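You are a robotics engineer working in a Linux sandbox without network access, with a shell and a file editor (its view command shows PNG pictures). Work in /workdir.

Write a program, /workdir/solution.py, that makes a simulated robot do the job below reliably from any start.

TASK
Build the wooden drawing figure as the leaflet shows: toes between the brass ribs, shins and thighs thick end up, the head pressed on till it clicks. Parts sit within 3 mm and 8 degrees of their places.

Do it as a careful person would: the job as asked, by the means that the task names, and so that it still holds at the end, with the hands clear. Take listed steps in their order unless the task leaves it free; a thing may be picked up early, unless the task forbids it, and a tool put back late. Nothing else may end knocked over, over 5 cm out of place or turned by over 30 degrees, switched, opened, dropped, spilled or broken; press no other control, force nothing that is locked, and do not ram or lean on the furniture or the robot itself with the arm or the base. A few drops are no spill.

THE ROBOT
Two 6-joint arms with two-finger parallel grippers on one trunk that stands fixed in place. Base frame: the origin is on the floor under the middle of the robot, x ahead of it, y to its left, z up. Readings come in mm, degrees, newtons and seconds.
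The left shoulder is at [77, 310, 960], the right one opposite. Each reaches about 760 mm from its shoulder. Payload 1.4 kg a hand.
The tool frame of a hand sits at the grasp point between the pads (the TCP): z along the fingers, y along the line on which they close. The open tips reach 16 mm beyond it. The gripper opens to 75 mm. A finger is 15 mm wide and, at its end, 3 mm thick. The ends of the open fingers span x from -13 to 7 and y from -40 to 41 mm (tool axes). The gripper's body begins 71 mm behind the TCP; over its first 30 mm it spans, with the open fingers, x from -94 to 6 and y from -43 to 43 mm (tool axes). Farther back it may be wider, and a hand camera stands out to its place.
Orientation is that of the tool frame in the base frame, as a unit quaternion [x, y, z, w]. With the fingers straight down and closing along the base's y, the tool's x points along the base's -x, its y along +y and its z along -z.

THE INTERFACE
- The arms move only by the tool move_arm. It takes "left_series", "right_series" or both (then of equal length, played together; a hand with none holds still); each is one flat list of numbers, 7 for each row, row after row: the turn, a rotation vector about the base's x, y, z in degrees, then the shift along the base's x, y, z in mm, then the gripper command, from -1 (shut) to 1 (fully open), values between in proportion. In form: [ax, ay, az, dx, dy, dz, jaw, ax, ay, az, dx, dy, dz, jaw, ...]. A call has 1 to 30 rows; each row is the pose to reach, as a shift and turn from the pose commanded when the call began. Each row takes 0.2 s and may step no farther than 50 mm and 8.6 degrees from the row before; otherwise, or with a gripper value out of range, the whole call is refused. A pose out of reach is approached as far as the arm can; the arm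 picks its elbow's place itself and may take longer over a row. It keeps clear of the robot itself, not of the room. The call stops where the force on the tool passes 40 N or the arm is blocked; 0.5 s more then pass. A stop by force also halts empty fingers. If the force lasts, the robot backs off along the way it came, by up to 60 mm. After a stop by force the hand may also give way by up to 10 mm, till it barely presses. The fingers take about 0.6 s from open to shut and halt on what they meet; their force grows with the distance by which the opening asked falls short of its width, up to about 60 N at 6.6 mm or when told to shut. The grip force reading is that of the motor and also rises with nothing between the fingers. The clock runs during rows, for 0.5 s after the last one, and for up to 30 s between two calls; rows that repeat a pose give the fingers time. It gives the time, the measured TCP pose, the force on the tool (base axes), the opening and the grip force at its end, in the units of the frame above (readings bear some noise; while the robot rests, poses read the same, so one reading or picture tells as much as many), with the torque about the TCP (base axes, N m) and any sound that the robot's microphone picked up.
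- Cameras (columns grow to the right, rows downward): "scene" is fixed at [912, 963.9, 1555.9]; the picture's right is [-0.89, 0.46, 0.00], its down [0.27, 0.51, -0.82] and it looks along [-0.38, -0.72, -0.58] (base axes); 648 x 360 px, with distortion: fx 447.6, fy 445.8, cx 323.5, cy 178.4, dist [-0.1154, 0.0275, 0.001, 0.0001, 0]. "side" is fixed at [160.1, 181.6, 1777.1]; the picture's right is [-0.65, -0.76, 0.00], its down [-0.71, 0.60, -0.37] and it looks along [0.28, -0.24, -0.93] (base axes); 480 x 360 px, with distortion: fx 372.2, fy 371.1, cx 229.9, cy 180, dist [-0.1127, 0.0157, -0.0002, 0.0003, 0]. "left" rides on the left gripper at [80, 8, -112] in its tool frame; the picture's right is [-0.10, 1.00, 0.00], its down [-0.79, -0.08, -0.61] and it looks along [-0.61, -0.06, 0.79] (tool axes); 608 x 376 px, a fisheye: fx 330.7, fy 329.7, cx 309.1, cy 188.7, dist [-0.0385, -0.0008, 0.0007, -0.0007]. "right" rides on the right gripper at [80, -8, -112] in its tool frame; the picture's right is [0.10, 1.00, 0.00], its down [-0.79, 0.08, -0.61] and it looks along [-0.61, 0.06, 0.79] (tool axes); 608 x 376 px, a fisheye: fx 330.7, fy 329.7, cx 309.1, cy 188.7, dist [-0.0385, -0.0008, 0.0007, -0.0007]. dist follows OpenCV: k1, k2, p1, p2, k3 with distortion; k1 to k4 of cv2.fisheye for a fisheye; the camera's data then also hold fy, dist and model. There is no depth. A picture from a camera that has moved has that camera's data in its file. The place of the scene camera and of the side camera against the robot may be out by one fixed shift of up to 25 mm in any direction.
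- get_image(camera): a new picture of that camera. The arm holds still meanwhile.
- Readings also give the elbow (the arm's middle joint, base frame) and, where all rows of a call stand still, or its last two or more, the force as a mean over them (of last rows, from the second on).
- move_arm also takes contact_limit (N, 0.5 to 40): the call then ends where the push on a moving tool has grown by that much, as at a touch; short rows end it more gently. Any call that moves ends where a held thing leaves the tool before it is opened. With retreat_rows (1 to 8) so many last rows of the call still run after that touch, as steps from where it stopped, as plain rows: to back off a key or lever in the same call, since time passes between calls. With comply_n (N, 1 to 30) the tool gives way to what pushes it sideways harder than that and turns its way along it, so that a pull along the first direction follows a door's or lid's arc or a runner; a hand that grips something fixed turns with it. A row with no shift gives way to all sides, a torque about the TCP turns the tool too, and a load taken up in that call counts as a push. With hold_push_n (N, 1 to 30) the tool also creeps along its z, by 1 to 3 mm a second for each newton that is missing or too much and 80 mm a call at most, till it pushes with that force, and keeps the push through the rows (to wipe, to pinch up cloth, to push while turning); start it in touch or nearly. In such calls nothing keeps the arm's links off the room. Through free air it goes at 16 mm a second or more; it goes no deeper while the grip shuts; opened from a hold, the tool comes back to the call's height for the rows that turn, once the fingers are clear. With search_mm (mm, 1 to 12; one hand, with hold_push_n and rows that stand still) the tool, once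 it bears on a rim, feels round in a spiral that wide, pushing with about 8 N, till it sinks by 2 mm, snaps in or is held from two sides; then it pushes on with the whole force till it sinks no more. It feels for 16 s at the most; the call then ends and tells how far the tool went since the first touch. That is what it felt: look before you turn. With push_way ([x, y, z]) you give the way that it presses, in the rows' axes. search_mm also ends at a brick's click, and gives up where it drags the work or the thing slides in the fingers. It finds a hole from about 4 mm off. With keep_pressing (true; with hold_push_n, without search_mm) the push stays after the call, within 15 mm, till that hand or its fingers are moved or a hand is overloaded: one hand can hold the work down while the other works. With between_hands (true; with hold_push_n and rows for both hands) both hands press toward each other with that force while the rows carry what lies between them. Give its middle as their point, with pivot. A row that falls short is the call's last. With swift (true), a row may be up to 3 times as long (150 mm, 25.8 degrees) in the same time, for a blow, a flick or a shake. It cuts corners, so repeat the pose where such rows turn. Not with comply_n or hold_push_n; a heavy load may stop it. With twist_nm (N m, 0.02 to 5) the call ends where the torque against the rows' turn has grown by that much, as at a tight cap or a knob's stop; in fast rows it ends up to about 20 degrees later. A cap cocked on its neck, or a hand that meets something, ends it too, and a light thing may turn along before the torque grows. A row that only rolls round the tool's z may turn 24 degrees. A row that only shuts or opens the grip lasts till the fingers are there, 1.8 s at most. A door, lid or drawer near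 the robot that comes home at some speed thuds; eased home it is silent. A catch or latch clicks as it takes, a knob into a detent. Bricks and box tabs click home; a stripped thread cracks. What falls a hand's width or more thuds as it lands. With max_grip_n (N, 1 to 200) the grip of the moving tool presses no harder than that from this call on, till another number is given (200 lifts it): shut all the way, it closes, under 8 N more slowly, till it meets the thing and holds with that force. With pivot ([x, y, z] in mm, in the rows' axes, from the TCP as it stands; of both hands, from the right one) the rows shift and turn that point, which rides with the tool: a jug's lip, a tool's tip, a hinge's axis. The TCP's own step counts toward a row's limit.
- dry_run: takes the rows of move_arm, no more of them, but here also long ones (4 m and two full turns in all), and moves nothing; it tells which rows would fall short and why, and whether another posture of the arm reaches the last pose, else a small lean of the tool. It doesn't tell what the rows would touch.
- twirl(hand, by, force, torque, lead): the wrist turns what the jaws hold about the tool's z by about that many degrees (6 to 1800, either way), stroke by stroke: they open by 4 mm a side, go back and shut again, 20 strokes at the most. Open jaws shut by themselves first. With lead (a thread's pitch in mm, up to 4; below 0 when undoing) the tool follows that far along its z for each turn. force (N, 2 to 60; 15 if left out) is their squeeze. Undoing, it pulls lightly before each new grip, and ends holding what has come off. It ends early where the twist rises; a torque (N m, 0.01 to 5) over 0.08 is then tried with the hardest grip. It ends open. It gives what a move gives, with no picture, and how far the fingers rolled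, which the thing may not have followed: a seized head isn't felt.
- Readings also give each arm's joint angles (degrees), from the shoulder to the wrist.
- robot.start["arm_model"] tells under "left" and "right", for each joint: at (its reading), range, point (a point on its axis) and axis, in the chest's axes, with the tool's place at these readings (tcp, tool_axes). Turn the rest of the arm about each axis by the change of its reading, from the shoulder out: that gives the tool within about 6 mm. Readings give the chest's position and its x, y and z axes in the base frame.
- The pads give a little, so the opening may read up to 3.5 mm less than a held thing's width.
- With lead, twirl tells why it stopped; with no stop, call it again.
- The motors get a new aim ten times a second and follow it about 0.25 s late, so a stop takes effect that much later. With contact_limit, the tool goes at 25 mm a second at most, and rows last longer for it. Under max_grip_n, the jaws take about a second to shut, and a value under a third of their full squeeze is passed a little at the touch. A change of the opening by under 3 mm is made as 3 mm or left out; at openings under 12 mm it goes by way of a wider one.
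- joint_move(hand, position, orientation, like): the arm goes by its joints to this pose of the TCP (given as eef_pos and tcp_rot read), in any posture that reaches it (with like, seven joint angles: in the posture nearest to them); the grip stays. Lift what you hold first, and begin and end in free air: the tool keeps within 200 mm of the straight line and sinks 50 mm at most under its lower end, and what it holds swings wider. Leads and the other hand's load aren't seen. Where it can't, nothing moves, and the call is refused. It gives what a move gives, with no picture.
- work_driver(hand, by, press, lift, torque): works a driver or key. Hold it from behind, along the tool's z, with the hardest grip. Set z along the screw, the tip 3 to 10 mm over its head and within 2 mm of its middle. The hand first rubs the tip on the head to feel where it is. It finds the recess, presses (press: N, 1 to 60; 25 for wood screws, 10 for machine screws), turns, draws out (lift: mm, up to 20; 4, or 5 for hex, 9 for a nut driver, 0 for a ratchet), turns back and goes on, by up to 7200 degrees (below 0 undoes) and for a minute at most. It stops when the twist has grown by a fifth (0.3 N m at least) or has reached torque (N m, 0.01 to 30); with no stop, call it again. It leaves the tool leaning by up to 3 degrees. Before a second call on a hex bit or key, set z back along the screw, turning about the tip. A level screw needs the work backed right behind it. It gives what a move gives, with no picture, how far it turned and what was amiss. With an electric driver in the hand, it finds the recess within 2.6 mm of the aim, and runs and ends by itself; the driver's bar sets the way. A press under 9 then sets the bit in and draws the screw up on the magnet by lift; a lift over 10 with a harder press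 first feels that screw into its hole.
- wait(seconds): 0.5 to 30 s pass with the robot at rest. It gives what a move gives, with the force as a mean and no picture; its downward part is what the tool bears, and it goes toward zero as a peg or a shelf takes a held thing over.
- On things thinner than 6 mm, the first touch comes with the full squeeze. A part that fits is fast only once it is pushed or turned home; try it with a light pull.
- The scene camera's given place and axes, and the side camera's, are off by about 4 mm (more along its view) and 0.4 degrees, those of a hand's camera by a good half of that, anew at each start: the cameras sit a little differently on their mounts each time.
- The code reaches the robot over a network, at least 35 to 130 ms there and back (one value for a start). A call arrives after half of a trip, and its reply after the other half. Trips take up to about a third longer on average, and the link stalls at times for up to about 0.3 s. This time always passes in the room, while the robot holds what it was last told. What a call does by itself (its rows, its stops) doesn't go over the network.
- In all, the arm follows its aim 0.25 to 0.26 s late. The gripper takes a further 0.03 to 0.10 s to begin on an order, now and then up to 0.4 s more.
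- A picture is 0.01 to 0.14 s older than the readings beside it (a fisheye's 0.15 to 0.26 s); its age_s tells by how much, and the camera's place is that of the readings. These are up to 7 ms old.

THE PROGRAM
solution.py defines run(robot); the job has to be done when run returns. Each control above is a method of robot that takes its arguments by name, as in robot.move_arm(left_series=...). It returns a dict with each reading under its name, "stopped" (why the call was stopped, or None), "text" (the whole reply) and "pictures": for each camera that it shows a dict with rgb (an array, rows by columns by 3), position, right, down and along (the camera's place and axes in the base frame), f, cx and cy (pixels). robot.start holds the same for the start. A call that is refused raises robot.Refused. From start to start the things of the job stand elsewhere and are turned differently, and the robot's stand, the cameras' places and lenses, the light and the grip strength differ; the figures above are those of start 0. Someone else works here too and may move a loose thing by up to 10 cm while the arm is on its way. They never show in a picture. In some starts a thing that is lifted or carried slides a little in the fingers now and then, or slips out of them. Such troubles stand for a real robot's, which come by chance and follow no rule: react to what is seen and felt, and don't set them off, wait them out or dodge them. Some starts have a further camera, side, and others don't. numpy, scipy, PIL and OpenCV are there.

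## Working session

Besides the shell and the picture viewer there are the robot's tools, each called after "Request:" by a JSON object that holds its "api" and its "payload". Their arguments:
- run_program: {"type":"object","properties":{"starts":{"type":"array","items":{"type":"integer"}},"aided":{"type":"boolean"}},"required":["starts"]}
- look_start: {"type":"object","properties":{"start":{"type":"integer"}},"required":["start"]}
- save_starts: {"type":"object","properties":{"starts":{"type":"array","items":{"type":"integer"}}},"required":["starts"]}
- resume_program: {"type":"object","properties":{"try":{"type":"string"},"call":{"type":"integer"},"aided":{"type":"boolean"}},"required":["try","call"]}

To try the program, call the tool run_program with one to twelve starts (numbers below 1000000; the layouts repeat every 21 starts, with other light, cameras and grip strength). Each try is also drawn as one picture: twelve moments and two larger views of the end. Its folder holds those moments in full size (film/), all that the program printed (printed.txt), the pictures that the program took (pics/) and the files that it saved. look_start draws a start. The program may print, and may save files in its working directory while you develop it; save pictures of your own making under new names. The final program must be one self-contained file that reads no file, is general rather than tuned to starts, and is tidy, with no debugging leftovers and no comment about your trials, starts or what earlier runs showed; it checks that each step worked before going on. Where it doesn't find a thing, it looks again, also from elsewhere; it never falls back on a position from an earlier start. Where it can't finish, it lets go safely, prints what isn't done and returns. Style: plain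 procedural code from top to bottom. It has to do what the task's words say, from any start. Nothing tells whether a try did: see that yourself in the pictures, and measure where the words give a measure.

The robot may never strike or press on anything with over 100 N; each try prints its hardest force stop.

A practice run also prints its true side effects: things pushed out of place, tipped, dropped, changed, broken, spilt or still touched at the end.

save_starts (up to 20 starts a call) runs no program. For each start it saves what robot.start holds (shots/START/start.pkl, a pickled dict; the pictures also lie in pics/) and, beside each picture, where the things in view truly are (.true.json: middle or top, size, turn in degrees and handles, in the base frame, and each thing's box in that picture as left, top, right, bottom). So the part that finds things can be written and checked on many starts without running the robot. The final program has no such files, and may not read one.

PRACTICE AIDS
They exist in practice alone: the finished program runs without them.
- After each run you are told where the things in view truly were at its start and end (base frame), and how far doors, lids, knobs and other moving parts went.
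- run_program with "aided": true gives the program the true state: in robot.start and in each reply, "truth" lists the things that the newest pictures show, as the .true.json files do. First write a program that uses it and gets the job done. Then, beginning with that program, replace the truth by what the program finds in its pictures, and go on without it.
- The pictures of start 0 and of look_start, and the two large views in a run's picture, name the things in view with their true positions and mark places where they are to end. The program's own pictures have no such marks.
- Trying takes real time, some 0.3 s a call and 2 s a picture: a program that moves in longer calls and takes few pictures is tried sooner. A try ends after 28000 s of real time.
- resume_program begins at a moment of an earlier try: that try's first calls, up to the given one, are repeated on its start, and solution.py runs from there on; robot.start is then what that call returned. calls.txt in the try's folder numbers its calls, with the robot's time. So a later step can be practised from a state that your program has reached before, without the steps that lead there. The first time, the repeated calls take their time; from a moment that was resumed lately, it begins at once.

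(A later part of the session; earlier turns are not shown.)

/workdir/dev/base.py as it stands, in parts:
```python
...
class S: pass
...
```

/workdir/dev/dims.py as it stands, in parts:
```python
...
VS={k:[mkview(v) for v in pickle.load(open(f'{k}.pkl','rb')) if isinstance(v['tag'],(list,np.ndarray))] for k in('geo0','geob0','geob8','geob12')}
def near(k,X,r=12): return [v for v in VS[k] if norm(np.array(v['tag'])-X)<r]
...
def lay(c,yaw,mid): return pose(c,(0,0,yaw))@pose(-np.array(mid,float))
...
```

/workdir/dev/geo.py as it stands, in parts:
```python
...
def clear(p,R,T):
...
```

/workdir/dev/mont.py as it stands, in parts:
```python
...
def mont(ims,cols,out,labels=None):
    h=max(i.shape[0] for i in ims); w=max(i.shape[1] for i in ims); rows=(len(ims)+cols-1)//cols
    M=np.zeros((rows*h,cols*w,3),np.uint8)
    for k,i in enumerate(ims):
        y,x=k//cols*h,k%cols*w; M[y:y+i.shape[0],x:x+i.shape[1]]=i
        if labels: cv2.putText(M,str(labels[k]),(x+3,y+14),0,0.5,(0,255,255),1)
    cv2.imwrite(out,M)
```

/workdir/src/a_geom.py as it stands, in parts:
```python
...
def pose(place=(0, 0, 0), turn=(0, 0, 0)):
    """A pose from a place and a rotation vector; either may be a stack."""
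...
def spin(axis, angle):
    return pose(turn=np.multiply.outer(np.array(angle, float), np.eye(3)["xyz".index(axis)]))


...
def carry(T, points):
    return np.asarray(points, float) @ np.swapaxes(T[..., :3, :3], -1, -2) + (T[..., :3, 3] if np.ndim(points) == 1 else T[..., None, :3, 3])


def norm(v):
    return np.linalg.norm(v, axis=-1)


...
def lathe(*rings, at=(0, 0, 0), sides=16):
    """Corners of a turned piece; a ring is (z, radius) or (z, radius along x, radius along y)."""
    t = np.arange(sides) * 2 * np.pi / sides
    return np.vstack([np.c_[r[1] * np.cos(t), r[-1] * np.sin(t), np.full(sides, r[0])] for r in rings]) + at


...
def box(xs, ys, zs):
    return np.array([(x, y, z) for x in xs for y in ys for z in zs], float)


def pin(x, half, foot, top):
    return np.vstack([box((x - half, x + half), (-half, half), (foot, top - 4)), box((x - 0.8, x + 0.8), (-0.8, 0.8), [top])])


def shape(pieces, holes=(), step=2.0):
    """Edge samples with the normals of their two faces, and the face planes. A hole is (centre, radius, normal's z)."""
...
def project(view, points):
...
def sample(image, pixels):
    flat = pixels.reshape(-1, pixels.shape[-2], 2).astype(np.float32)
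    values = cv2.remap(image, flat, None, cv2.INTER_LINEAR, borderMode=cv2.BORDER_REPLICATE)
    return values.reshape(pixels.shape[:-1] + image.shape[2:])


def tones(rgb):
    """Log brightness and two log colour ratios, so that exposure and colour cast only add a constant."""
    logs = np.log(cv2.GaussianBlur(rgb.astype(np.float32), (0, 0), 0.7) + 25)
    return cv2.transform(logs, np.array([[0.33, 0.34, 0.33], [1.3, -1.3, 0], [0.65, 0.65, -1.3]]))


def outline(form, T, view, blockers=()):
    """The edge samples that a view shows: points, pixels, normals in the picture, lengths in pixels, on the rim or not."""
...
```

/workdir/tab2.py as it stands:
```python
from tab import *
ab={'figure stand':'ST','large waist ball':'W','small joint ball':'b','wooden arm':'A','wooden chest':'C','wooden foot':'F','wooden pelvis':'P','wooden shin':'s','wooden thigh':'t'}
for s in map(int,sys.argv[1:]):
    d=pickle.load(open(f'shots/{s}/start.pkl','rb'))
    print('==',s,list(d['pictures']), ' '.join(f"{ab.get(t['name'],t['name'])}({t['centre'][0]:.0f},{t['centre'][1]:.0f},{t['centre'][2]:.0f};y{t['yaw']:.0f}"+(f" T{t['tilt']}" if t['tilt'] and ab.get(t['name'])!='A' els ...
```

```bash
cd /workdir && cat dev/dims.py dev/geo2.py dev/geo.py dev/cam.py dev/mont.py tab.py; python3 tab2.py | head -50; python3 tab.py 0
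```

```text
import sys,pickle; sys.path.insert(0,'../src')
from a_geom import *
from mont import mont
np.set_printoptions(precision=1,suppress=True,linewidth=200)
def mkview(v):
    p=v['p']; T=np.eye(4); T[:3,:3]=v['R']; T[:3,3]=v['c']
    return dict(T=T,f=np.array([p['f'],p['fy']]),centre=np.array([p['cx'],p['cy']]),dist=p['dist'],rgb=p['rgb'],tones=tones(p['rgb']),tag=v['tag'])
VS={k:[mkview(v) for v in pickle.load(open(f'{k}.pkl','rb')) if isinstance(v['tag'],(list,np.ndarray))] for k in('geo0','geob0','geob8','geob12')}
def near(k,X,r=12): return [v for v in VS[k] if norm(np.array(v['tag'])-X)<r]
def overlay(form,T,v,half,size=300,X=None):
    X=carry(T,form['middle']) if X is None else X
    z=unit(X-v['T'][:3,3]); x=unit(np.cross(z,UP)); y=np.cross(z,x); g=np.linspace(-half,half,size)
    uv=project(v,X+g[None,:,None]*x+g[:,None,None]*y).astype(np.float32)
    im=cv2.remap(np.ascontiguousarray(v['rgb'][...,::-1]),uv,None,cv2.INTER_CUBIC)
    P,_,_,_,rim=outline(form,T,v); D=P-v['T'][:3,3]; D=D/(D@z)[:,None]*norm(X-v['T'][:3,3])
    for a,b,r in zip(D@x,D@y,rim): cv2.circle(im,(int(round((a/half+1)/2*(size-1)*4)),int(round((b/half+1)/2*(size-1)*4))),3,(255,0,255) if r else (255,255,0),-1,cv2.LINE_AA,2)
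    return im
def fitdims(fn,p0,groups,sig=1.0,holes=lambda p:(),its=(5,4,3,3,2,2,1.5,1.5,1,1,1,1),upright=False):
    p=np.array(p0,float); Ts=[g[0].copy() for g in groups]; views=[(k,dict(v)) for k,g in enumerate(groups) for v in g[1]]
    sh=np.zeros((len(views),2)); n=len(p); N=n+6*len(Ts)+2*len(views); C0=[v['centre'].copy() for k,v in views]
    for it,sp in enumerate(its):
        pcs=fn(p); form=shape(pcs); E=form['ends']; off=np.cumsum([0]+[len(a) for a in pcs]); I=np.array([[off[k]+i,off[k]+j] for k,i,j,t in E]); t=np.array([e[3] for e in E])[:,None]
        pts=lambda q:(lambda V:V[I[:,0]]*(1-t)+V[I[:,1]]*t)(np.vstack(fn(q)))
        dP=np.stack([(pts(p+np.eye(n)[i]*.01)-form['points'])/.01 for i in range(n)],-1)
        H=np.zeros((N,N)); g=np.zeros(N); from scipy.spatial import cKDTree; tree=cKDTree(form['points'])
        for m,(k,v) in enumerate(views):
            T=Ts[k]; P,uv,nr,ln,rim=outline(form,T,v)
            if len(P)<5: continue
            idx=tree.query(carry(inv(T),P))[1]; o,w=nearest_edges(v,uv,nr,sp); w=w*np.minimum(ln,4)/2
            G=np.stack([((project(v,P+.01*e)-uv)*nr).sum(1)/.01 for e in np.eye(3)],1); c=carry(T,form['middle'])
            J=np.zeros((len(P),N)); J[:,:n]=np.einsum('ni,nij->nj',G@T[:3,:3],dP[idx]); J[:,n+6*k:n+6*k+6]=np.c_[G,np.cross(P-c,G)*np.pi/180]; a=n+6*len(Ts)+2*m; J[:,a:a+2]=nr
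            H+=J.T@(J*w[:,None]); g+=J.T@(w*o)
        pr=np.r_[np.full(n,1/sig**2*(1 if it>2 else 1e4)),np.concatenate([[.01]*3+([1e4,1e4] if (upright and k==0) else [.01,.01])+[.1] for k in range(len(Ts))]),np.full(2*len(views),.5)]
        x=np.r_[p-p0,np.zeros(6*len(Ts)),sh.ravel()]; d=np.linalg.solve(H+np.diag(pr),g-pr*x)
        p+=d[:n]; sh+=d[n+6*len(Ts):].reshape(-1,2)
        for k in range(len(Ts)): Ts[k]=turned_about(carry(Ts[k],form['middle']),d[n+6*k+3:n+6*k+6],d[n+6*k:n+6*k+3])@Ts[k]
        for (k,v),s,c in zip(views,sh,C0): v['centre']=c+s
    form=shape(fn(p),holes(p)); print(p,'\n   ',[(T[:3,3],turn_of(T)) for T in Ts],'shift',np.abs(sh).mean().round(1))
    return [overlay(form,Ts[k],v,form['radius']*1.15,260) for k,v in views],p,Ts,views
def lay(c,yaw,mid): return pose(c,(0,0,yaw))@pose(-np.array(mid,float))
if __name__=='__main__':
  ims=[]
  ims+=fitdims(lambda p:[lathe((0,p[0]),(p[1],p[2]),(p[3],p[4]),(41,p[5]))],[5.5,15,7.3,31,8.7,8],[(pose((419,159,739)),near('geo0',(419,159,759)))],holes=lambda p:[((0,0,41),2.8,1)],upright=1)[0][:4]
  ims+=fitdims(lambda p:[lathe((0,p[0]),(p[1],p[2]),(p[3],p[4]),(54,p[5]))],[7.5,20,10.6,40,13,11.7],[(pose((410,218,739)),near('geo0',(410,218,766)))],holes=lambda p:[((0,0,54),2.8,1)],upright=1)[0]
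  ims+=fitdims(lambda p:[bead(*p)],[9,13],[(pose((315,256,730)),near('geo0',(315,256,736)))],holes=lambda p:[((0,0,p[1]),2.8,1)],upright=1)[0]
  def foot(p): return [lathe((0,p[0]),(p[1],p[2]),(p[3],p[4])),np.vstack([box((-p[5],p[5]),[-4],(0,p[6])),box((-p[7],p[7]),[-p[8]],(0,p[9])),box((-p[10],p[10]),[-p[11]],(0,p[12]))])]
  ims+=fitdims(foot,[8.5,12,8.7,16,7,7.5,13.5,8.7,27,7.5,5,36.5,5],[(lay((366,7,738),-91,(0,-14,8)),near('geo0',(366,7,738)))],holes=lambda p:[((0,0,p[3]),2.8,1)],upright=1)[0]
  def head(p): return [lathe((0,p[0]),(5,p[1]),(12,p[2]),(20,p[3]),(27,p[4]),(p[7]-4,p[5]),(p[7],p[6]))]
  ims+=fitdims(head,[7,10.5,13,14,13,9,4,37],[(pose((508,-217,752),(0,0,12))@spin('y',90),near('geo0',(525,-215,752)))],holes=lambda p:[((0,0,0),3.8,-1)],its=(8,8,6,5,4,3,3,2,2,1.5,1.5,1,1,1,1),sig=1.5)[0]
  mont(ims,7,'../pics/a.png')
from ba2 import *
from mont import *
for s in (0,8,12):
    path=f'runs/008_start{s}/log.pkl'; st,V=load(path); L=[e for e in pickle.load(open(path,'rb')) if e[0]=='pic']
    for v,e in zip(V,L): v['tag']=e[4] if len(e)>4 else None
    prep_=None
    feats(V); prep(st,V,path)
    U=[v for v in V if not isinstance(v['tag'],str)]
    view,pt,b=tracks(U); print(np.bincount(view,minlength=len(U)))
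    x,X,e,sd,m,sizes,(C,R,_)=fit(V,['off','cam','grav','dir'],view,pt,b,rand=0.04); print('med',np.median(e),(e<1.5).mean())
    o=0
    for t,n in sizes: print('    ',t,x[o:o+n],x[m+o:m+o+n]); o+=n
    near=X[(X[:,0]>250)&(X[:,0]<650)&(abs(X[:,1])<500)&(X[:,2]>700)&(X[:,2]<760)]; print(np.histogram(near[:,2],np.arange(720,750,1))[0])
    for v,c,r in zip(V,C,R): v['c'],v['R']=c,r; del v['d']
    pickle.dump(V,open(f'geo{s}.pkl','wb'))
def crop(v,X,half=45,size=300):
    z=np.array(X)-v['c']; d=np.linalg.norm(z); z/=d; x=np.cross(z,[0,0,1]); x/=np.linalg.norm(x); y=np.cross(z,x)
    g=np.linspace(-half,half,size); P=X+g[None,:,None]*x+g[:,None,None]*y; uv=proj(v['p'],P,v['c'],v['R']).astype(np.float32)
    return cv2.remap(v['p']['rgb'][...,::-1],uv[...,0],uv[...,1],cv2.INTER_CUBIC)
V=pickle.load(open('geo0.pkl','rb')); I=[i for i,v in enumerate(V) if isinstance(v['tag'],np.ndarray)or isinstance(v['tag'],list)]
ims=[crop(V[i],np.array(V[i]['tag']),half=(45 if V[i]['h']=='right' else 32) if abs(V[i]['tag'][0]-477)>2 else 70,size=260) for i in I]
mont(ims[:28],7,'../pics/a.png',I[:28]); mont(ims[28:],7,'../pics/b.png',I[28:])
def jgo(h,p,R,hold=5,ymin=0):
    A=arm(S.robot.start,h); q0=ik(A,*S.cmd[h],np.array(S.last[h+'_joint angles'])[IDX]); q1=ikg(A,h,p,R)
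    n=1
    while True:
        P=[fk(A,q0+(q1-q0)*t) for t in np.arange(n+1)/n]
        if all(np.linalg.norm(a[0]-b[0])<42 and Rot.from_matrix(a[1]@b[1].T).magnitude()<.14 for a,b in zip(P,P[1:])): break
        n+=1
    P=P[1:]+[P[-1]]*hold
    for k in range(0,len(P),30):
        p0,R0=S.cmd[h]
        r=S.robot.move_arm(**{h+'_series':[float(v) for a,b in P[k:k+30] for v in [*Rot.from_matrix(b@R0.T).as_rotvec(degrees=True),*(a-p0),S.jaw[h]]]})
        S.cmd[h]=P[k:k+30][-1]; S.last=r
        if r['stopped'] or 'short' in r['text']:
            print('IRREG',r['stopped'],[l for l in r['text'].split('\n') if 'short' in l])
            r=S.robot.joint_move(hand=h,position=list(map(float,p)),orientation=list(map(float,Rot.from_matrix(R).as_quat()))); S.cmd[h]=(p,R); S.last=r; break
    LOG.append(('go',h,p,R,r))
def ikg(A,h,p,R):
    d=np.array(p[:2])-BASE[h]; a=np.degrees(np.arctan2(d[1],d[0]))*(-1 if h=='left' else 1)
    return ik(A,p,R,[a,30,90,40,90,0])
def clear(p,R,T):
    pts=p+np.array([[0,38,12],[0,-38,12],[80,0,-112],[-85,40,-80],[-85,-40,-80],[0,55,-70],[0,-55,-70],[-40,0,-75],[0,0,-75],[40,0,-130]])@R.T
    rad=np.array([15,15,35,30,30,25,25,30,25,30])
    if (pts[:,2]-rad<742).any() or (pts[:,0]+rad>640).any(): return False
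    for t in T:
        r=max(t['size'][:2])/2 if t['tilt']<20 else max(t['size'])/2
        if t['name']=='figure stand': r=25
        d=np.hypot(np.maximum(np.linalg.norm(pts[:,:2]-t['centre'][:2],axis=1)-r,0),np.maximum(pts[:,2]-t['foot_top_z'][1],0))
        if (d<rad+8).any(): return False
    return True
def views(h,X,n,rng,T,dist=(150,175),pit=(-20,75)):
    A=arm(S.robot.start,h); out=[]
    for k in range(3000):
        d=np.array(X[:2])-BASE[h]; yaw=np.degrees(np.arctan2(d[1],d[0]))
        R=rz(yaw+rng.uniform(-110,110))@ry(-rng.uniform(*pit))@DOWN
        b=np.array([-0.45,0,0.89]); p=X-R@(np.array([80,0,-112])+b*rng.uniform(*dist))
        if all(clear(p+[0,0,z],R,T) for z in(0,40,80,120)) and margin(A,ikg(A,h,p,R))>4 and margin(A,ikg(A,h,np.r_[p[:2],990],R))>2: out.append((p,R,R@b))
        if len(out)>40: break
    sel=out[:1]
    while out and len(sel)<n: sel.append(min(out,key=lambda o:max(o[2]@s[2] for s in sel)))
    return sel
def shoot(h,X,n,rng,T,**kw):
    for p,R,b in views(h,np.array(X,float),n,rng,T,**kw):
        jgo(h,np.r_[p[:2],max(990,p[2])],R,0); go(h,p,R,hold=5); pic(h); LOG[-1]+=(X,); go(h,np.r_[p[:2],max(990,p[2])],R)
def run(robot):
    init(robot); rng=np.random.default_rng(1); T=robot.start['truth']
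    by=lambda n:[t for t in T if n in t['name']]
    home=lambda h,sg:jgo(h,np.array([230,sg*520,1000.]),ori(h,[230,sg*520],10))
    home('left',1); home('right',-1); lay0=abs(by('stand')[0]['centre'][0]-477)<2
    for h,sg in(('left',1),('right',-1)):
        n=0; A=arm(robot.start,h)
        while n<14:
            p=np.array([rng.uniform(230,520),sg*rng.uniform(0,480),rng.uniform(960,1020)])
            d=p[:2]-BASE[h]; yaw=np.degrees(np.arctan2(d[1],d[0]))
            R=rz(yaw+rng.uniform(-35,35))@ry(-rng.uniform(-15,55))@rz(rng.uniform(-70,70)*(rng.random()<.5))@DOWN
            if margin(A,ikg(A,h,p,R))>3: jgo(h,p,R); pic(h); n+=1
        st=by('stand')[0]['centre']
        if h=='right':
            for n,k in(('pelvis',0),('chest',0)): shoot(h,by(n)[k]['centre'],7,rng,T,dist=(185,230))
            if lay0: shoot(h,[540,-355,850],7,rng,T,dist=(180,230),pit=(-20,90))
        home(h,sg)
    save()
import numpy as np
from scipy.spatial.transform import Rotation as Rot
def campose(p): return np.array(p['position'],float), Rot.from_matrix(np.array([p['right'],p['down'],p['along']]).T).as_matrix()
def proj(p,X,c=None,R=None):
    if c is None: c,R=campose(p)
    Y=(np.asarray(X,float)-c)@R; d=p['dist']
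    if p['model']=='fisheye':
        r=np.hypot(Y[...,0],Y[...,1])+1e-9; t=np.arctan2(r,Y[...,2]); t2=t*t
        s=t*(1+t2*(d[0]+t2*(d[1]+t2*(d[2]+t2*d[3]))))/r; x,y=Y[...,0]*s,Y[...,1]*s
    else:
        a,b=Y[...,0]/Y[...,2],Y[...,1]/Y[...,2]; r2=a*a+b*b; k=1+r2*(d[0]+r2*(d[1]+r2*d[4]))
        x=a*k+2*d[2]*a*b+d[3]*(r2+2*a*a); y=b*k+d[2]*(r2+2*b*b)+2*d[3]*a*b
    return np.stack([p['f']*x+p['cx'],p['fy']*y+p['cy']],-1)
def rays(p,uv):
    uv=np.asarray(uv,float); x=(uv[...,0]-p['cx'])/p['f']; y=(uv[...,1]-p['cy'])/p['fy']; d=p['dist']
    r=np.hypot(x,y)+1e-9; t=r.copy()
    for _ in range(8):
        t2=t*t
        t=r/(1+t2*(d[0]+t2*(d[1]+t2*(d[2]+t2*d[3])))) if p['model']=='fisheye' else r/(1+t2*(d[0]+t2*(d[1]+t2*d[4])))
    if p['model']!='fisheye': t=np.arctan(t)
    return np.stack([x/r*np.sin(t),y/r*np.sin(t),np.cos(t)],-1)
import cv2,numpy as np,sys
def mont(ims,cols,out,labels=None):
    h=max(i.shape[0] for i in ims); w=max(i.shape[1] for i in ims); rows=(len(ims)+cols-1)//cols
    M=np.zeros((rows*h,cols*w,3),np.uint8)
    for k,i in enumerate(ims):
        y,x=k//cols*h,k%cols*w; M[y:y+i.shape[0],x:x+i.shape[1]]=i
        if labels: cv2.putText(M,str(labels[k]),(x+3,y+14),0,0.5,(0,255,255),1)
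    cv2.imwrite(out,M)
import json,glob,sys,pickle
def truth(s):
    T={}
    for f in glob.glob(f'shots/{s}/pics/*.true.json'):
        for t in json.load(open(f))['things']:
            T[(t['name'],tuple(t['centre']))]=t
    return sorted(T.values(),key=lambda t:t['name'])
if __name__=='__main__':
  for s in map(int,sys.argv[1:]):
    d=pickle.load(open(f'shots/{s}/start.pkl','rb'))
    print('==',s,d['left_eef_pos'],d['right_eef_pos'],{c:p['position'].tolist() for c,p in d['pictures'].items() if c in('scene','side')})
    for t in truth(s): print('  ',t['name'],t['centre'],t['size'],t['yaw'],t['tilt'],t['foot_top_z'],{k:v for k,v in t.items() if k not in('name','centre','size','yaw','tilt','foot_top_z','box')} or '')
== 0 [272.8, 451.0, 1014.7] [251.6, -475.1, 965.9] {'scene': [912.0, 963.9, 1555.9], 'side': [160.1, 181.6, 1777.1]}
   figure stand [477.0, -92.0, 817.0] [130.0, 130.0, 175.0] 173.0 0 [730.0, 905.0] 
   large waist ball [618.0, -309.0, 738.0] [26.0, 26.0, 16.0] -3.0 0 [730.0, 746.0] 
   small joint ball [588.0, -62.0, 736.0] [18.0, 18.0, 13.0] 114.0 0 [730.0, 743.0] 
   small joint ball [315.0, 256.0, 736.0] [18.0, 18.0, 13.0] -68.0 0 [730.0, 743.0] 
   small joint ball [608.0, 188.0, 739.0] [18.0, 18.0, 13.0] 90.0 80 [726.0, 752.0] 
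   small joint ball [374.0, 282.0, 745.0] [18.0, 18.0, 13.0] 104.0 0 [739.0, 752.0] 
   wooden arm [540.0, -383.0, 811.0] [43.0, 22.0, 117.0] -90.0 4 [751.0, 871.0] 
   wooden arm [540.0, -328.0, 811.0] [43.0, 22.0, 117.0] 90.0 4 [751.0, 871.0] 
   wooden chest [325.0, -221.0, 759.0] [91.0, 32.0, 58.0] -98.0 0 [730.0, 788.0] 
   wooden foot [366.0, 7.0, 738.0] [18.0, 45.0, 16.0] -91.0 0 [730.0, 746.0] 
   wooden foot [474.0, 65.0, 745.0] [18.0, 45.0, 16.0] 129.0 33 [728.0, 761.0] 
   wooden pelvis [341.0, -372.0, 781.0] [62.0, 29.0, 102.0] -31.0 0 [730.0, 832.0] 
   wooden shin [419.0, 159.0, 759.0] [17.0, 17.0, 41.0] -81.0 0 [739.0, 780.0] 
   wooden shin [470.0, 288.0, 759.0] [17.0, 17.0, 41.0] -81.0 0 [739.0, 780.0] 
   wooden thigh [545.0, 168.0, 766.0] [26.0, 26.0, 54.0] 40.0 0 [739.0, 793.0] 
   wooden thigh [410.0, 218.0, 766.0] [26.0, 26.0, 54.0] -81.0 0 [739.0, 793.0] 
```

View /workdir/start0/pics/000_scene.png

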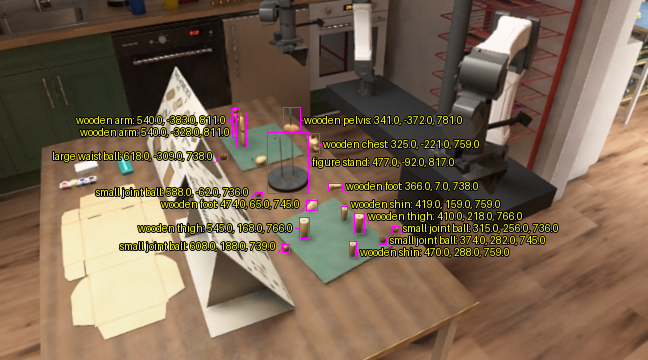

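```bash
cd /workdir && ls pics; cat tab2.py; python3 tab2.py $(seq 0 20) | cut -c1-400; ls runs/009_start0 runs/009_start0/pics | head -30
```

```text
a.png
b.png
med_left.png
med_right.png
s0_scene.png
s0_side.png
s1_scene.png
s1_side.png
top0.png
top1.png
top2.png
from tab import *
ab={'figure stand':'ST','large waist ball':'W','small joint ball':'b','wooden arm':'A','wooden chest':'C','wooden foot':'F','wooden pelvis':'P','wooden shin':'s','wooden thigh':'t'}
for s in map(int,sys.argv[1:]):
    d=pickle.load(open(f'shots/{s}/start.pkl','rb'))
    print('==',s,list(d['pictures']), ' '.join(f"{ab.get(t['name'],t['name'])}({t['centre'][0]:.0f},{t['centre'][1]:.0f},{t['centre'][2]:.0f};y{t['yaw']:.0f}"+(f" T{t['tilt']}" if t['tilt'] and ab.get(t['name'])!='A' else '')+')' for t in truth(s)))
== 0 ['scene', 'right', 'left', 'side'] ST(477,-92,817;y173) W(618,-309,738;y-3) b(588,-62,736;y114) b(315,256,736;y-68) b(608,188,739;y90 T80) b(374,282,745;y104) A(540,-383,811;y-90) A(540,-328,811;y90) C(325,-221,759;y-98) F(366,7,738;y-91) F(474,65,745;y129 T33) P(341,-372,781;y-31) s(419,159,759;y-81) s(470,288,759;y-81) t(545,168,766;y40) t(410,218,766;y-81)
== 1 ['scene', 'right', 'left', 'side'] ST(495,15,817;y-167) W(551,-305,742;y-100 T29) b(336,108,736;y77) b(554,239,739;y85 T100) b(354,32,736;y119) b(291,216,736;y42) A(490,-283,811;y-90) A(490,-228,811;y90) C(289,-323,759;y-119) F(549,304,743;y155 T28) F(480,445,738;y67) P(367,-442,781;y148) s(373,252,759;y-145) s(430,352,759;y-90) t(500,232,766;y-90) t(360,292,766;y-90)
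== 2 ['scene', 'right', 'left', 'side'] ST(517,-97,817;y175) W(336,-350,738;y144 T180) b(524,307,736;y97) b(565,135,745;y-166) b(627,271,736;y25) b(368,169,736;y-141) A(536,-454,811;y-98) A(543,-399,811;y82) C(462,-320,768;y101) F(404,-133,738;y150) F(606,197,747;y51) P(442,-200,781;y-2) s(460,85,759;y-90) s(528,193,759;y28) t(600,85,766;y-90) t(460,145,766;y-90)
== 3 ['scene', 'right', 'left', 'side'] ST(486,-14,817;y-21) W(414,-355,747;y-140) b(295,-51,736;y19) b(312,27,736;y39) b(572,130,736;y111) b(280,192,736;y-16) A(485,-355,811;y-103) A(497,-302,811;y77) C(336,-324,768;y-33) F(422,196,747;y28) F(495,381,738;y-157) P(381,-256,790;y10) s(360,185,759;y-90) s(430,305,759;y-90) t(500,185,766;y-90) t(346,260,766;y41)
== 4 ['scene', 'right', 'left', 'side'] ST(465,-86,817;y-116) W(294,-152,738;y-124) b(469,86,745;y8) b(415,318,739;y137 T122) b(341,-66,736;y70) b(327,135,745;y-85) A(490,-382,811;y-90) A(490,-328,811;y90) C(362,-382,768;y118) F(282,-224,738;y-43) F(452,33,742;y91 T39) P(279,-370,781;y-172) s(361,144,759;y-93) s(447,243,759;y11) t(500,136,766;y-93) t(364,204,766;y-93)
== 5 ['scene', 'right', 'left', 'side'] ST(449,-69,817;y-87) W(319,-318,738;y-152) b(335,-102,736;y-149) b(568,216,745;y140) b(474,362,736;y-114) b(564,68,745;y-27) A(540,-383,811;y-90) A(540,-328,811;y90) C(404,-245,768;y-70) F(350,44,738;y-57) F(330,-33,738;y12) P(607,-193,781;y-95) s(419,150,759;y-91) s(492,268,759;y-91) t(571,141,766;y92) t(420,210,766;y-91)
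== 6 ['scene', 'right', 'left', 'side'] ST(477,-118,817;y-63) W(483,-406,747;y129) b(433,224,745;y-169) b(480,286,736;y-27) b(538,149,745;y-113) b(586,276,736;y-118) A(552,-485,811;y-98) A(559,-431,811;y82) C(337,-382,759;y116) F(337,-35,738;y-122) F(346,205,738;y97) P(335,-184,781;y-76) s(410,85,759;y-90) s(480,205,759;y-90) t(550,85,766;y-90) t(429,136,766;y31)
== 7 ['scene', 'right', 'left', 'side'] ST(548,-24,817;y-74) W(391,-217,738;y84) b(396,297,736;y-39) b(412,32,736;y-106) b(381,219,736;y-12) b(548,247,745;y158) A(608,-350,811;y-86) A(604,-295,811;y94) C(508,-208,768;y-16) F(540,420,738;y108) F(619,366,738;y63) P(547,-306,790;y40) s(478,171,759;y-90) s(548,291,759;y-90) t(599,180,766;y54) t(466,243,766;y-40)
== 8 ['scene', 'right', 'left', 'side'] ST(473,-105,817;y0) W(472,-303,747;y-145) b(318,28,736;y80) b(380,-165,736;y21) b(403,-206,736;y170) b(619,145,736;y179) A(560,-431,811;y-94) A(564,-376,811;y86) C(341,-403,746;y80 T83) F(387,260,742;y-88 T43) F(334,-132,738;y-10) P(335,-292,781;y-58) s(408,95,759;y-91) s(481,214,759;y-91) t(548,92,766;y-91) t(409,155,766;y-91)
== 9 ['scene', 'right', 'left', 'side'] ST(452,-96,817;y-80) W(414,-255,747;y122) b(343,-40,736;y17) b(273,263,736;y146) b(539,178,745;y-99) b(443,372,736;y-9) A(490,-382,811;y-90) A(490,-328,811;y90) C(512,-515,759;y109) F(314,-133,738;y145) F(497,47,747;y37) P(433,-393,790;y155) s(360,135,759;y-90) s(444,229,759;y111) t(500,135,766;y-90) t(360,195,766;y-90)
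== 10 ['scene', 'right', 'left', 'side'] ST(504,-62,817;y86) W(369,-350,743;y66 T99) b(633,-30,736;y-106) b(492,65,745;y-65) b(602,344,736;y-68) b(584,300,736;y-139) A(549,-434,811;y-98) A(556,-380,811;y82) C(347,-442,759;y-62) F(319,6,738;y-14) F(528,335,738;y147) P(375,-182,781;y10) s(410,135,759;y-90) s(466,264,759;y-81) t(550,135,766;y-90) t(410,195,766;y-90)
== 11 ['scene', 'right', 'left', 'side'] ST(482,-18,817;y14) W(276,-272,738;y163) b(291,316,736;y56) b(512,101,745;y156) b(386,382,736;y5) b(262,258,736;y14) A(501,-318,811;y-89) A(499,-264,811;y91) C(414,-487,759;y161) F(284,-4,738;y73) F(382,102,747;y168) P(378,-245,790;y-163) s(368,197,759;y70) s(446,304,759;y-85) t(525,190,766;y-85) t(381,238,766;y-85)
== 12 ['scene', 'right', 'left', 'side'] ST(470,-29,817;y85) W(579,-198,747;y50) b(407,178,739;y-180 T122) b(371,22,736;y-56) b(388,358,736;y166) b(594,50,736;y-125) A(622,-331,811;y-90) A(622,-276,811;y90) C(483,-495,759;y172) F(529,416,738;y-174) F(510,217,747;y-2) P(372,-260,739;y-111 T98) s(460,185,759;y-90) s(530,305,759;y-90) t(596,169,766;y44) t(460,245,766;y-90)
== 13 ['scene', 'right', 'left', 'side'] ST(598,48,817;y-98) W(577,-316,743;y-24 T35) b(404,7,736;y-33) b(436,251,745;y50) b(386,142,736;y108) b(649,191,745;y29) A(544,-237,811;y-94) A(547,-183,811;y86) C(469,-123,768;y-83) F(466,492,738;y166) F(521,322,747;y-67) P(475,92,781;y47) s(469,267,759;y-86) s(520,407,759;y-32) t(603,294,766;y28) t(465,327,766;y-86)
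== 14 ['scene', 'right', 'left', 'side'] ST(467,22,817;y-89) W(584,-438,738;y-104) b(332,259,736;y117) b(381,388,745;y99) b(328,159,736;y113) b(340,61,736;y-128) A(540,-282,811;y-90) A(540,-228,811;y90) C(463,-428,759;y-164) F(434,377,747;y114) F(601,117,738;y4) P(331,-196,781;y-146) s(410,235,759;y-90) s(480,355,759;y-90) t(537,237,766;y-11) t(410,295,766;y-90)
== 15 ['scene', 'right', 'left', 'side'] ST(494,-53,817;y-176) W(435,-182,738;y56) b(516,330,736;y-24) b(382,62,736;y138) b(624,337,736;y-138) b(375,287,736;y-36) A(590,-383,811;y-90) A(590,-328,811;y90) C(618,-503,759;y72) F(373,-110,738;y170) F(466,324,738;y-44) P(450,-312,790;y89) s(460,135,759;y-90) s(530,255,759;y-90) t(591,126,766;y-137) t(460,195,766;y-90)
== 16 ['scene', 'right', 'left', 'side'] ST(504,-40,817;y2) W(435,-447,747;y-8) b(397,92,745;y54) b(423,386,736;y-9) b(442,223,745;y-168) b(552,214,736;y-102) A(520,-372,811;y-83) A(514,-318,811;y97) C(377,-234,768;y-23) F(269,273,738;y-24) F(554,94,738;y-156) P(266,-275,781;y-166) s(347,182,759;y-89) s(416,303,759;y-89) t(487,183,766;y-89) t(346,242,766;y-89)
== 17 ['scene', 'right', 'left', 'side'] ST(462,15,817;y109) W(343,72,738;y-79) b(537,155,745;y-4) b(598,291,745;y-138) b(314,166,736;y163) b(468,436,736;y-100) A(545,-283,811;y-92) A(547,-228,811;y88) C(390,-328,768;y-89) F(330,-94,738;y-95) F(551,442,738;y-110) P(428,-432,781;y-180) s(420,234,759;y-92) s(498,326,759;y167) t(553,243,766;y-124) t(422,294,766;y-92)
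== 18 ['scene', 'right', 'left', 'side'] ST(542,196,817;y77) W(532,-256,738;y112) b(367,299,736;y159) b(586,324,745;y42) b(403,228,736;y40) b(672,176,736;y7) A(594,-125,811;y-94) A(597,-70,811;y86) C(504,-23,768;y107) F(426,578,738;y128) F(603,628,738;y134) P(397,129,781;y68) s(460,385,759;y-90) s(531,469,759;y52) t(600,385,766;y-90) t(460,445,766;y-90)
== 19 ['scene', 'right', 'left', 'side'] ST(475,68,817;y-22) W(583,-347,738;y-76) b(724,96,736;y-57) b(417,477,736;y-64) b(479,477,736;y51) b(586,368,745;y38) A(590,-233,811;y-90) A(590,-178,811;y90) C(401,-241,759;y-51) F(480,206,747;y-164) F(367,225,738;y-149) P(660,136,781;y-83) s(460,285,759;y-90) s(543,393,759;y-151) t(621,274,766;y179) t(448,349,766;y8)
== 20 ['scene', 'right', 'left', 'side'] ST(505,33,817;y-84) W(444,-291,747;y60) b(608,-7,736;y162) b(350,76,736;y-27) b(381,31,736;y-171) b(576,414,736;y12) A(540,-283,811;y-90) A(540,-228,811;y90) C(559,-400,759;y165) F(434,122,739;y86 T92) F(601,320,744;y-137 T19) P(336,-313,781;y134) s(425,220,759;y-104) s(487,370,759;y32) t(550,235,766;y-90) t(410,295,766;y-90)
runs/009_start0:
calls.txt
film
film.png
log.pkl
pics
printed.txt
solution.py

runs/009_start0/pics:
000_left.json
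000_left.png
000_right.json
000_right.png
000_scene.json
000_scene.png
000_side.json
000_side.png
005_left.json
005_left.png
008_left.json
008_left.png
010_left.json
010_left.png
013_left.json
013_left.png
015_left.json
015_left.png
018_left.json
018_left.png
```

View /workdir/pics/a.png

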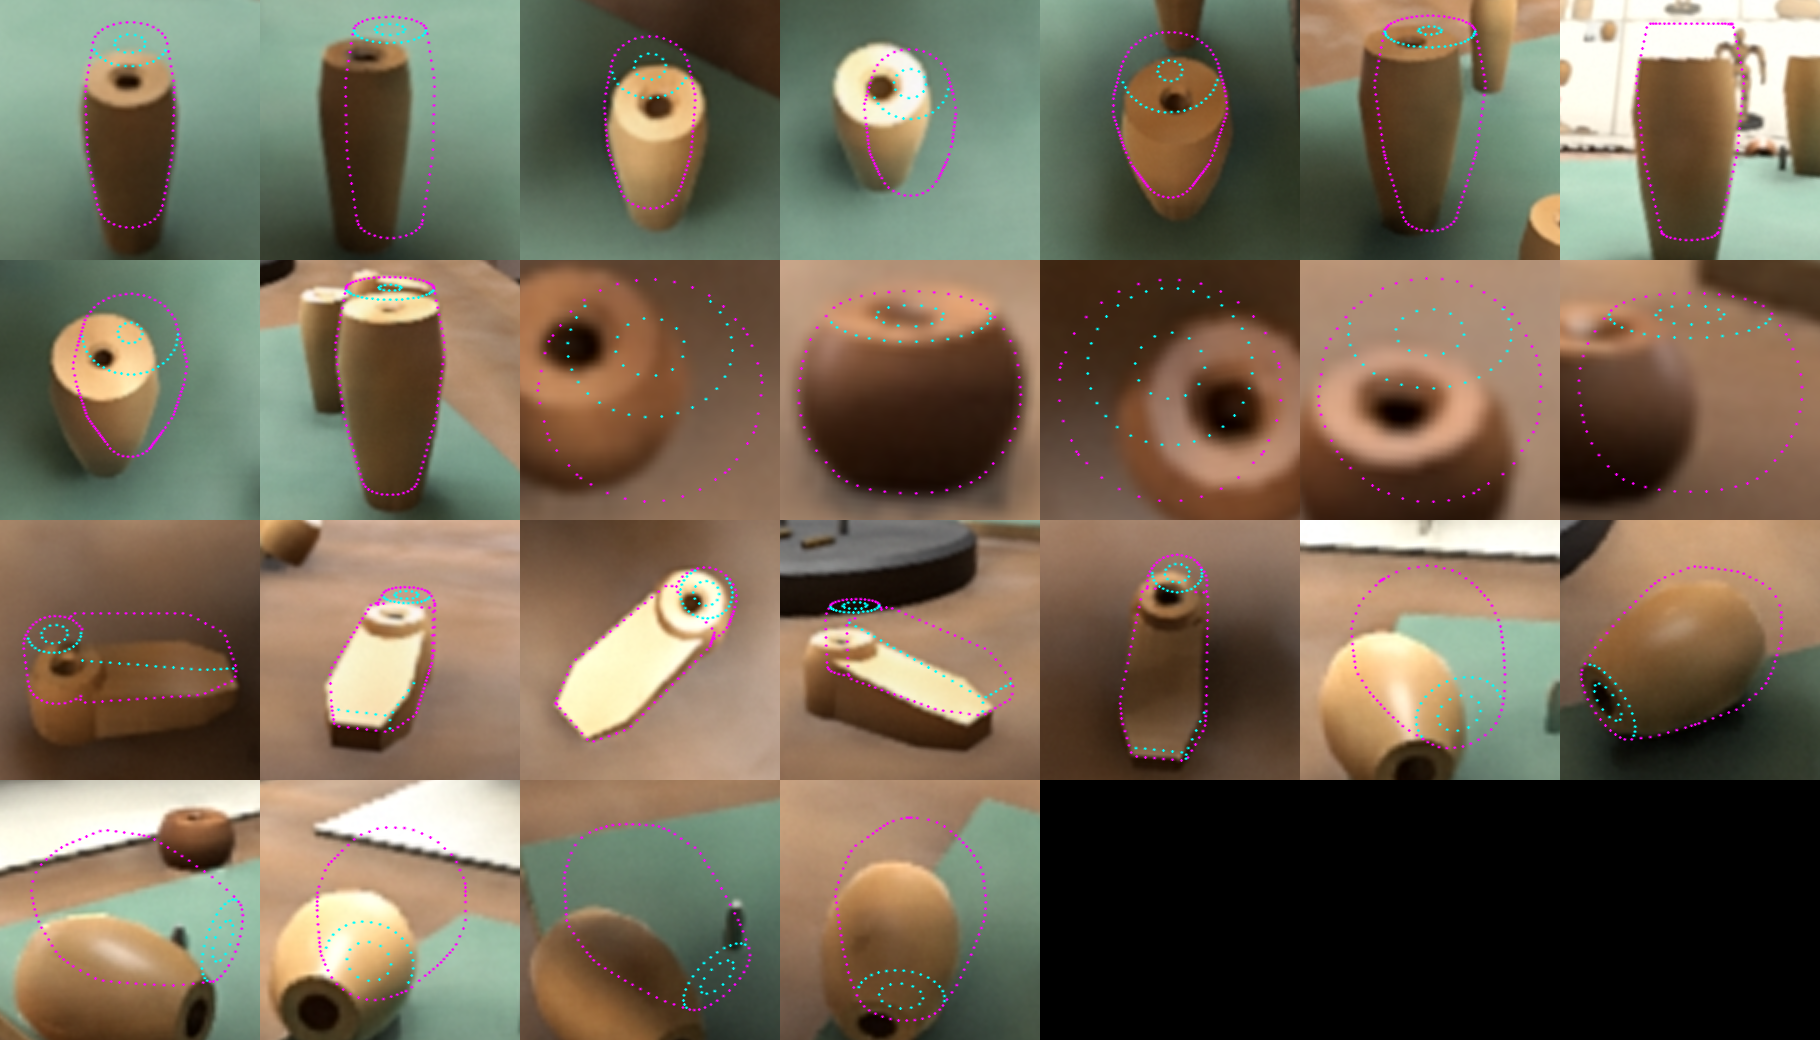

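```bash
cd /workdir && cat >> src/a_geom.py <<'EOF'


def edge_field(shades):
    """Edges as complex numbers of twice their normal's angle, near 1 in size where they are clear."""
    slope = cv2.Sobel(shades, -1, 1, 0, scale=0.125) + 1j * cv2.Sobel(shades, -1, 0, 1, scale=0.125)
    power = cv2.dilate((np.abs(slope) ** 2).sum(2), np.ones((5, 5)))
    field = (slope ** 2).sum(2) / (power + 0.025 ** 2)
    return np.dstack([field.real, field.imag]).astype(np.float32)


def edge_match(field, pixels, normals):
    nx, ny = np.moveaxis(normals, -1, 0)
    values = sample(field, pixels)
    return values[..., 0] * (nx * nx - ny * ny) + values[..., 1] * 2 * nx * ny
EOF
cd dev && python3 - <<'EOF'
import re
s=open('dims.py').read()
s=s.replace("tones=tones(p['rgb']),","tones=tones(p['rgb']),edges=edge_field(tones(p['rgb'])),")
s=s.replace("def fitdims(","""def coarse(form,T,views,reach=14):
    g=np.arange(-reach,reach+.1,1.); D=np.stack(np.meshgrid(g,g,g,indexing='ij'),-1).reshape(-1,3); tot=0; c=carry(T,form['middle']); maps=[]
    k=np.arange(-45,46.); S=np.stack(np.meshgrid(k,k),-1).reshape(-1,2)
    for v in views:
        P,uv,nr,ln,rim=outline(form,T,v)
        if len(P)<5: maps.append(None); continue
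        m=(edge_match(cv2.GaussianBlur(v['edges'],(0,0),1.),uv+S[:,None],nr)@ln/ln.sum()).reshape(91,91).astype(np.float32); maps.append(m)
        tot=tot+sample(cv2.GaussianBlur(cv2.dilate(m,np.ones((5,5))),(0,0),1),(project(v,c+D)-project(v,c)+45).reshape(-1,len(g),2)).ravel()
    d=D[tot.argmax()]; sh=[]
    for v,m in zip(views,maps):
        s=project(v,c+d)-project(v,c); sh.append(np.zeros(2) if m is None else S[(m.ravel()*np.exp(-norm(S-s)**2/80)).argmax()]-s)
    return pose(d)@T,sh
def fitdims(""")
s=s.replace("    for it,sp in enumerate(its):","""    m=0
    for k,g in enumerate(groups):
        Ts[k],s_=coarse(shape(fn(p)),Ts[k],g[1]); sh[m:m+len(s_)]=s_; m+=len(s_)
    for (k,v),s,c in zip(views,sh,C0): v['centre']=c+s
    for it,sp in enumerate(its):""")
s=s.replace("its=(5,4,3,3,2,2,1.5,1.5,1,1,1,1)","its=(3,3,2,2,2,2,1.5,1.5,1,1,1,1)").replace("np.full(2*len(views),.5)","np.full(2*len(views),.2)")
open('dims.py','w').write(s)
EOF
time python3 dims.py
```

```text
[ 5.9 15.1  7.6 30.6  8.9  8.1] 
    [(array([417.9, 165.1, 734.1]), array([ 0.,  0., -8.]))] shift 2.7
[ 8.  19.8 11.3 39.  13.5 11.9] 
    [(array([409.1, 224.3, 734.5]), array([0. , 0.1, 8.3]))] shift 3.0
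[ 9. 12.] 
    [(array([311.4, 261.5, 727.6]), array([-0. ,  0. ,  3.8]))] shift 0.7
[ 9.3 11.8  8.5 15.3  7.1  8.  12.8  8.8 27.1  8.8  4.9 36.3  5.3] 
    [(array([377.2,  13. , 725.4]), array([ -0. ,   0. , -90.7]))] shift 1.0
[ 7.2 10.4 12.5 13.4 12.2 10.2  4.  35.9] 
    [(array([ 502.7, -210.4,  743.6]), array([-15.4,  88.2,  16.2]))] shift 0.8
real	0m3.662s
user	0m4.127s
sys	0m0.563s
```

View /workdir/pics/a.png

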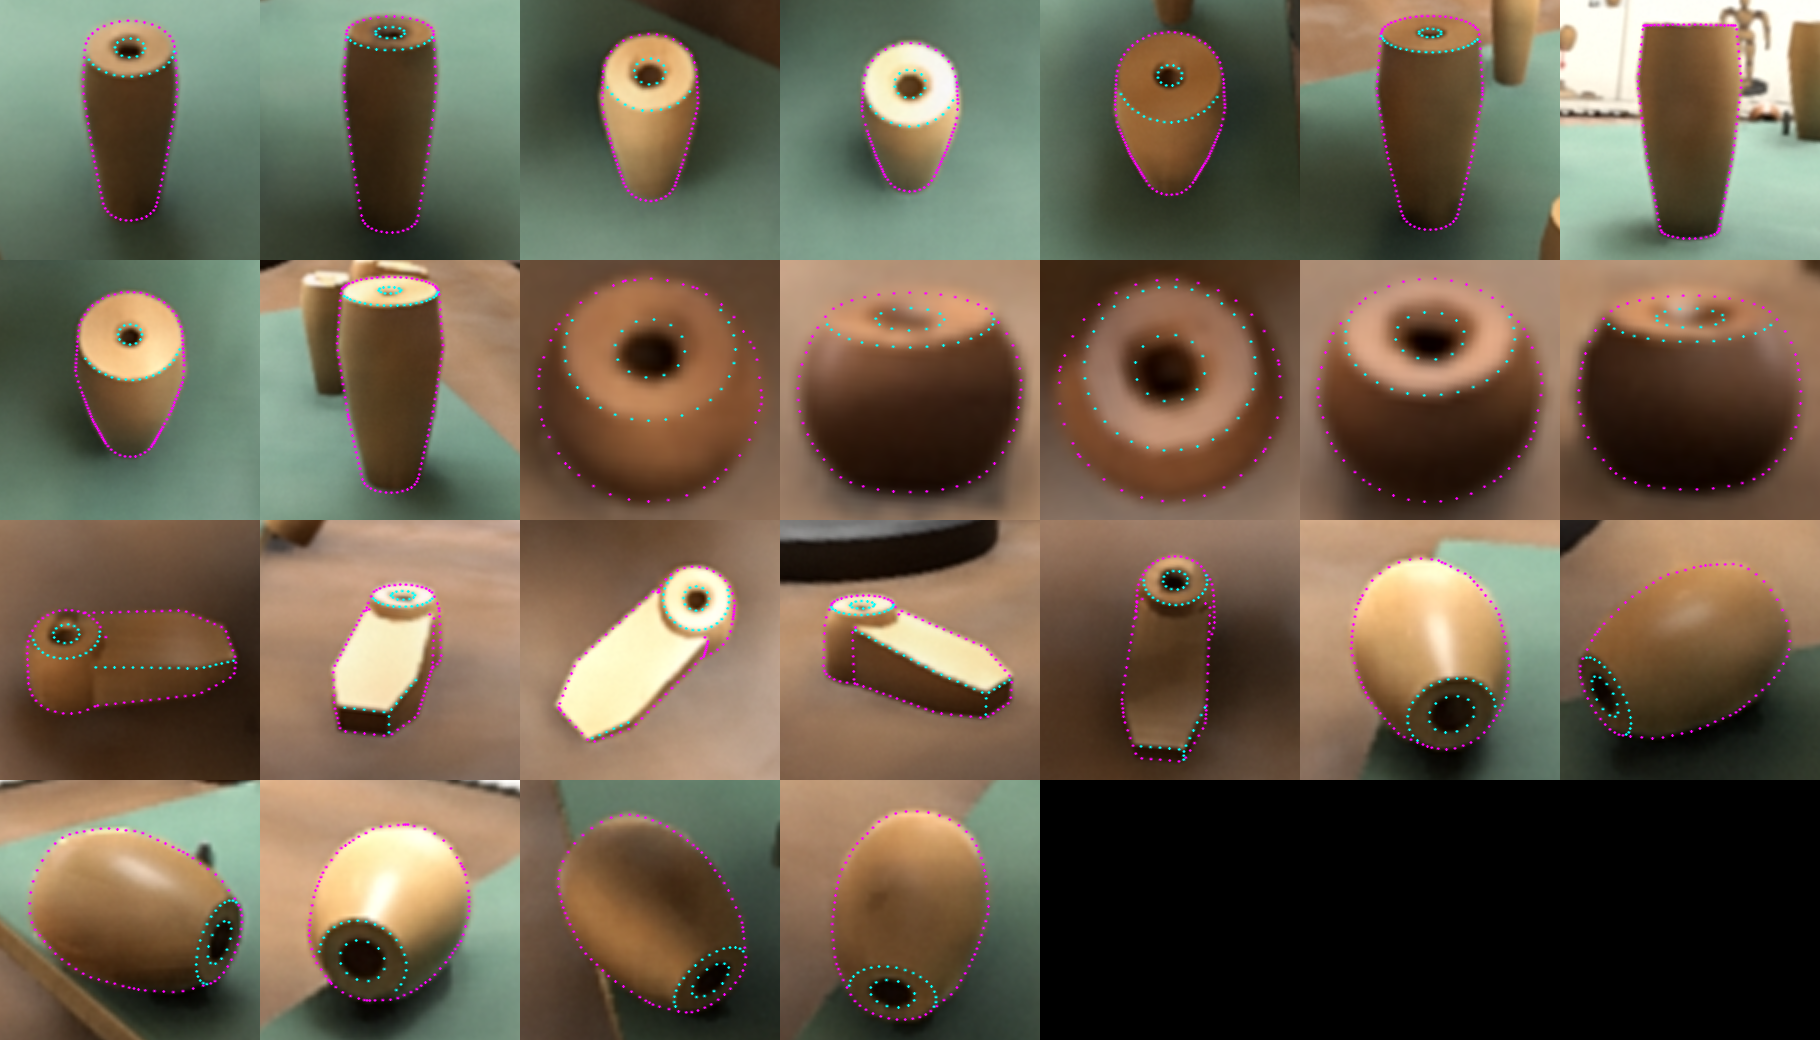

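```bash
cd /workdir/dev && cat > dims2.py <<'EOF'
from dims import *
for k in VS:
    tags={}
    for v in VS[k]: tags[tuple(np.round(v['tag']))]=tags.get(tuple(np.round(v['tag'])),0)+1
    print(k,{tuple(int(a) for a in t):n for t,n in tags.items()})
def pelvis(p): return [lathe((0,p[0],p[1]),(p[2],p[3],p[4]),(p[5],p[6],p[7]),(p[8],p[9],p[10])),pin(0,p[11],p[8]-1,p[12])]
def chest(p): return [lathe((0,p[0],p[1]),(p[2],p[3],p[4]),(p[5],p[6],p[7]),(p[8],p[9],p[10])),lathe((p[8]-1,p[11]),(p[12],p[11]))]+[a for s in(-1,1) for a in(box((s*20,s*p[13]),(-p[14],p[14]),(p[15],p[16])),pin(s*p[17],p[18],p[16]-1,p[19]))]
ims=[]
ims+=fitdims(pelvis,[29,13,8,31,14.5,20,27,13,28,20,11,2.3,102],[(pose((341,-372,730),(0,0,-31)),near('geob0',(341,-372,781))),(lay((372,-260,739),0,(0,0,0))@pose(turn=(0,0,-111))@spin('x',98)@pose((0,0,-51)),near('geob12',(372,-260,739)))][:1],sig=2,its=(6,6,5,5,4,4,3,3,2,2,1.5,1.5,1,1),upright=1)[0]
ims+=fitdims(chest,[17,11,20,24,15,38,27,16,48,22,12,6,58,45.5,5,30,35,41,2.2,52],[(pose((325,-221,730),(0,0,-98)),near('geob0',(325,-221,759))),(pose((483,-495,730),(0,0,172)),near('geob12',(483,-495,759)))],sig=2,its=(6,6,5,5,4,4,3,3,2,2,1.5,1.5,1,1),upright=1)[0]
mont(ims,7,'../pics/a.png')
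EOF
python3 dims2.py
```

```text
geo0 {(477, -92, 900): 6, (477, -92, 745): 6, (366, 7, 738): 5, (419, 159, 759): 5, (410, 218, 766): 5, (315, 256, 736): 5, (540, -355, 790): 3, (525, -215, 752): 6}
geob0 {(341, -372, 781): 7, (325, -221, 759): 7, (540, -355, 850): 7}
geob8 {(335, -292, 781): 7, (341, -403, 746): 7}
geob12 {(372, -260, 739): 7, (483, -495, 759): 7}
[ 29.   13.1   6.7  32.   15.2  17.7  29.5  13.2  27.6  21.3   9.1   2.4 102.1] 
    [(array([ 343.6, -368.7,  725.2]), array([ -0.1,   0.2, -30.2]))] shift 2.0
[16.4  9.7 17.2 25.6 14.6 31.1 28.2 16.4 42.3 26.8 15.4  6.1 59.1 45.2  6.4 26.6 31.4 41.1  2.4 47.9] 
    [(array([ 324.9, -217.6,  724.9]), array([ -0. ,  -0. , -98.3])), (array([ 486.1, -489.3,  719.4]), array([  1.7,  -0. , 172.9]))] shift 1.2
```

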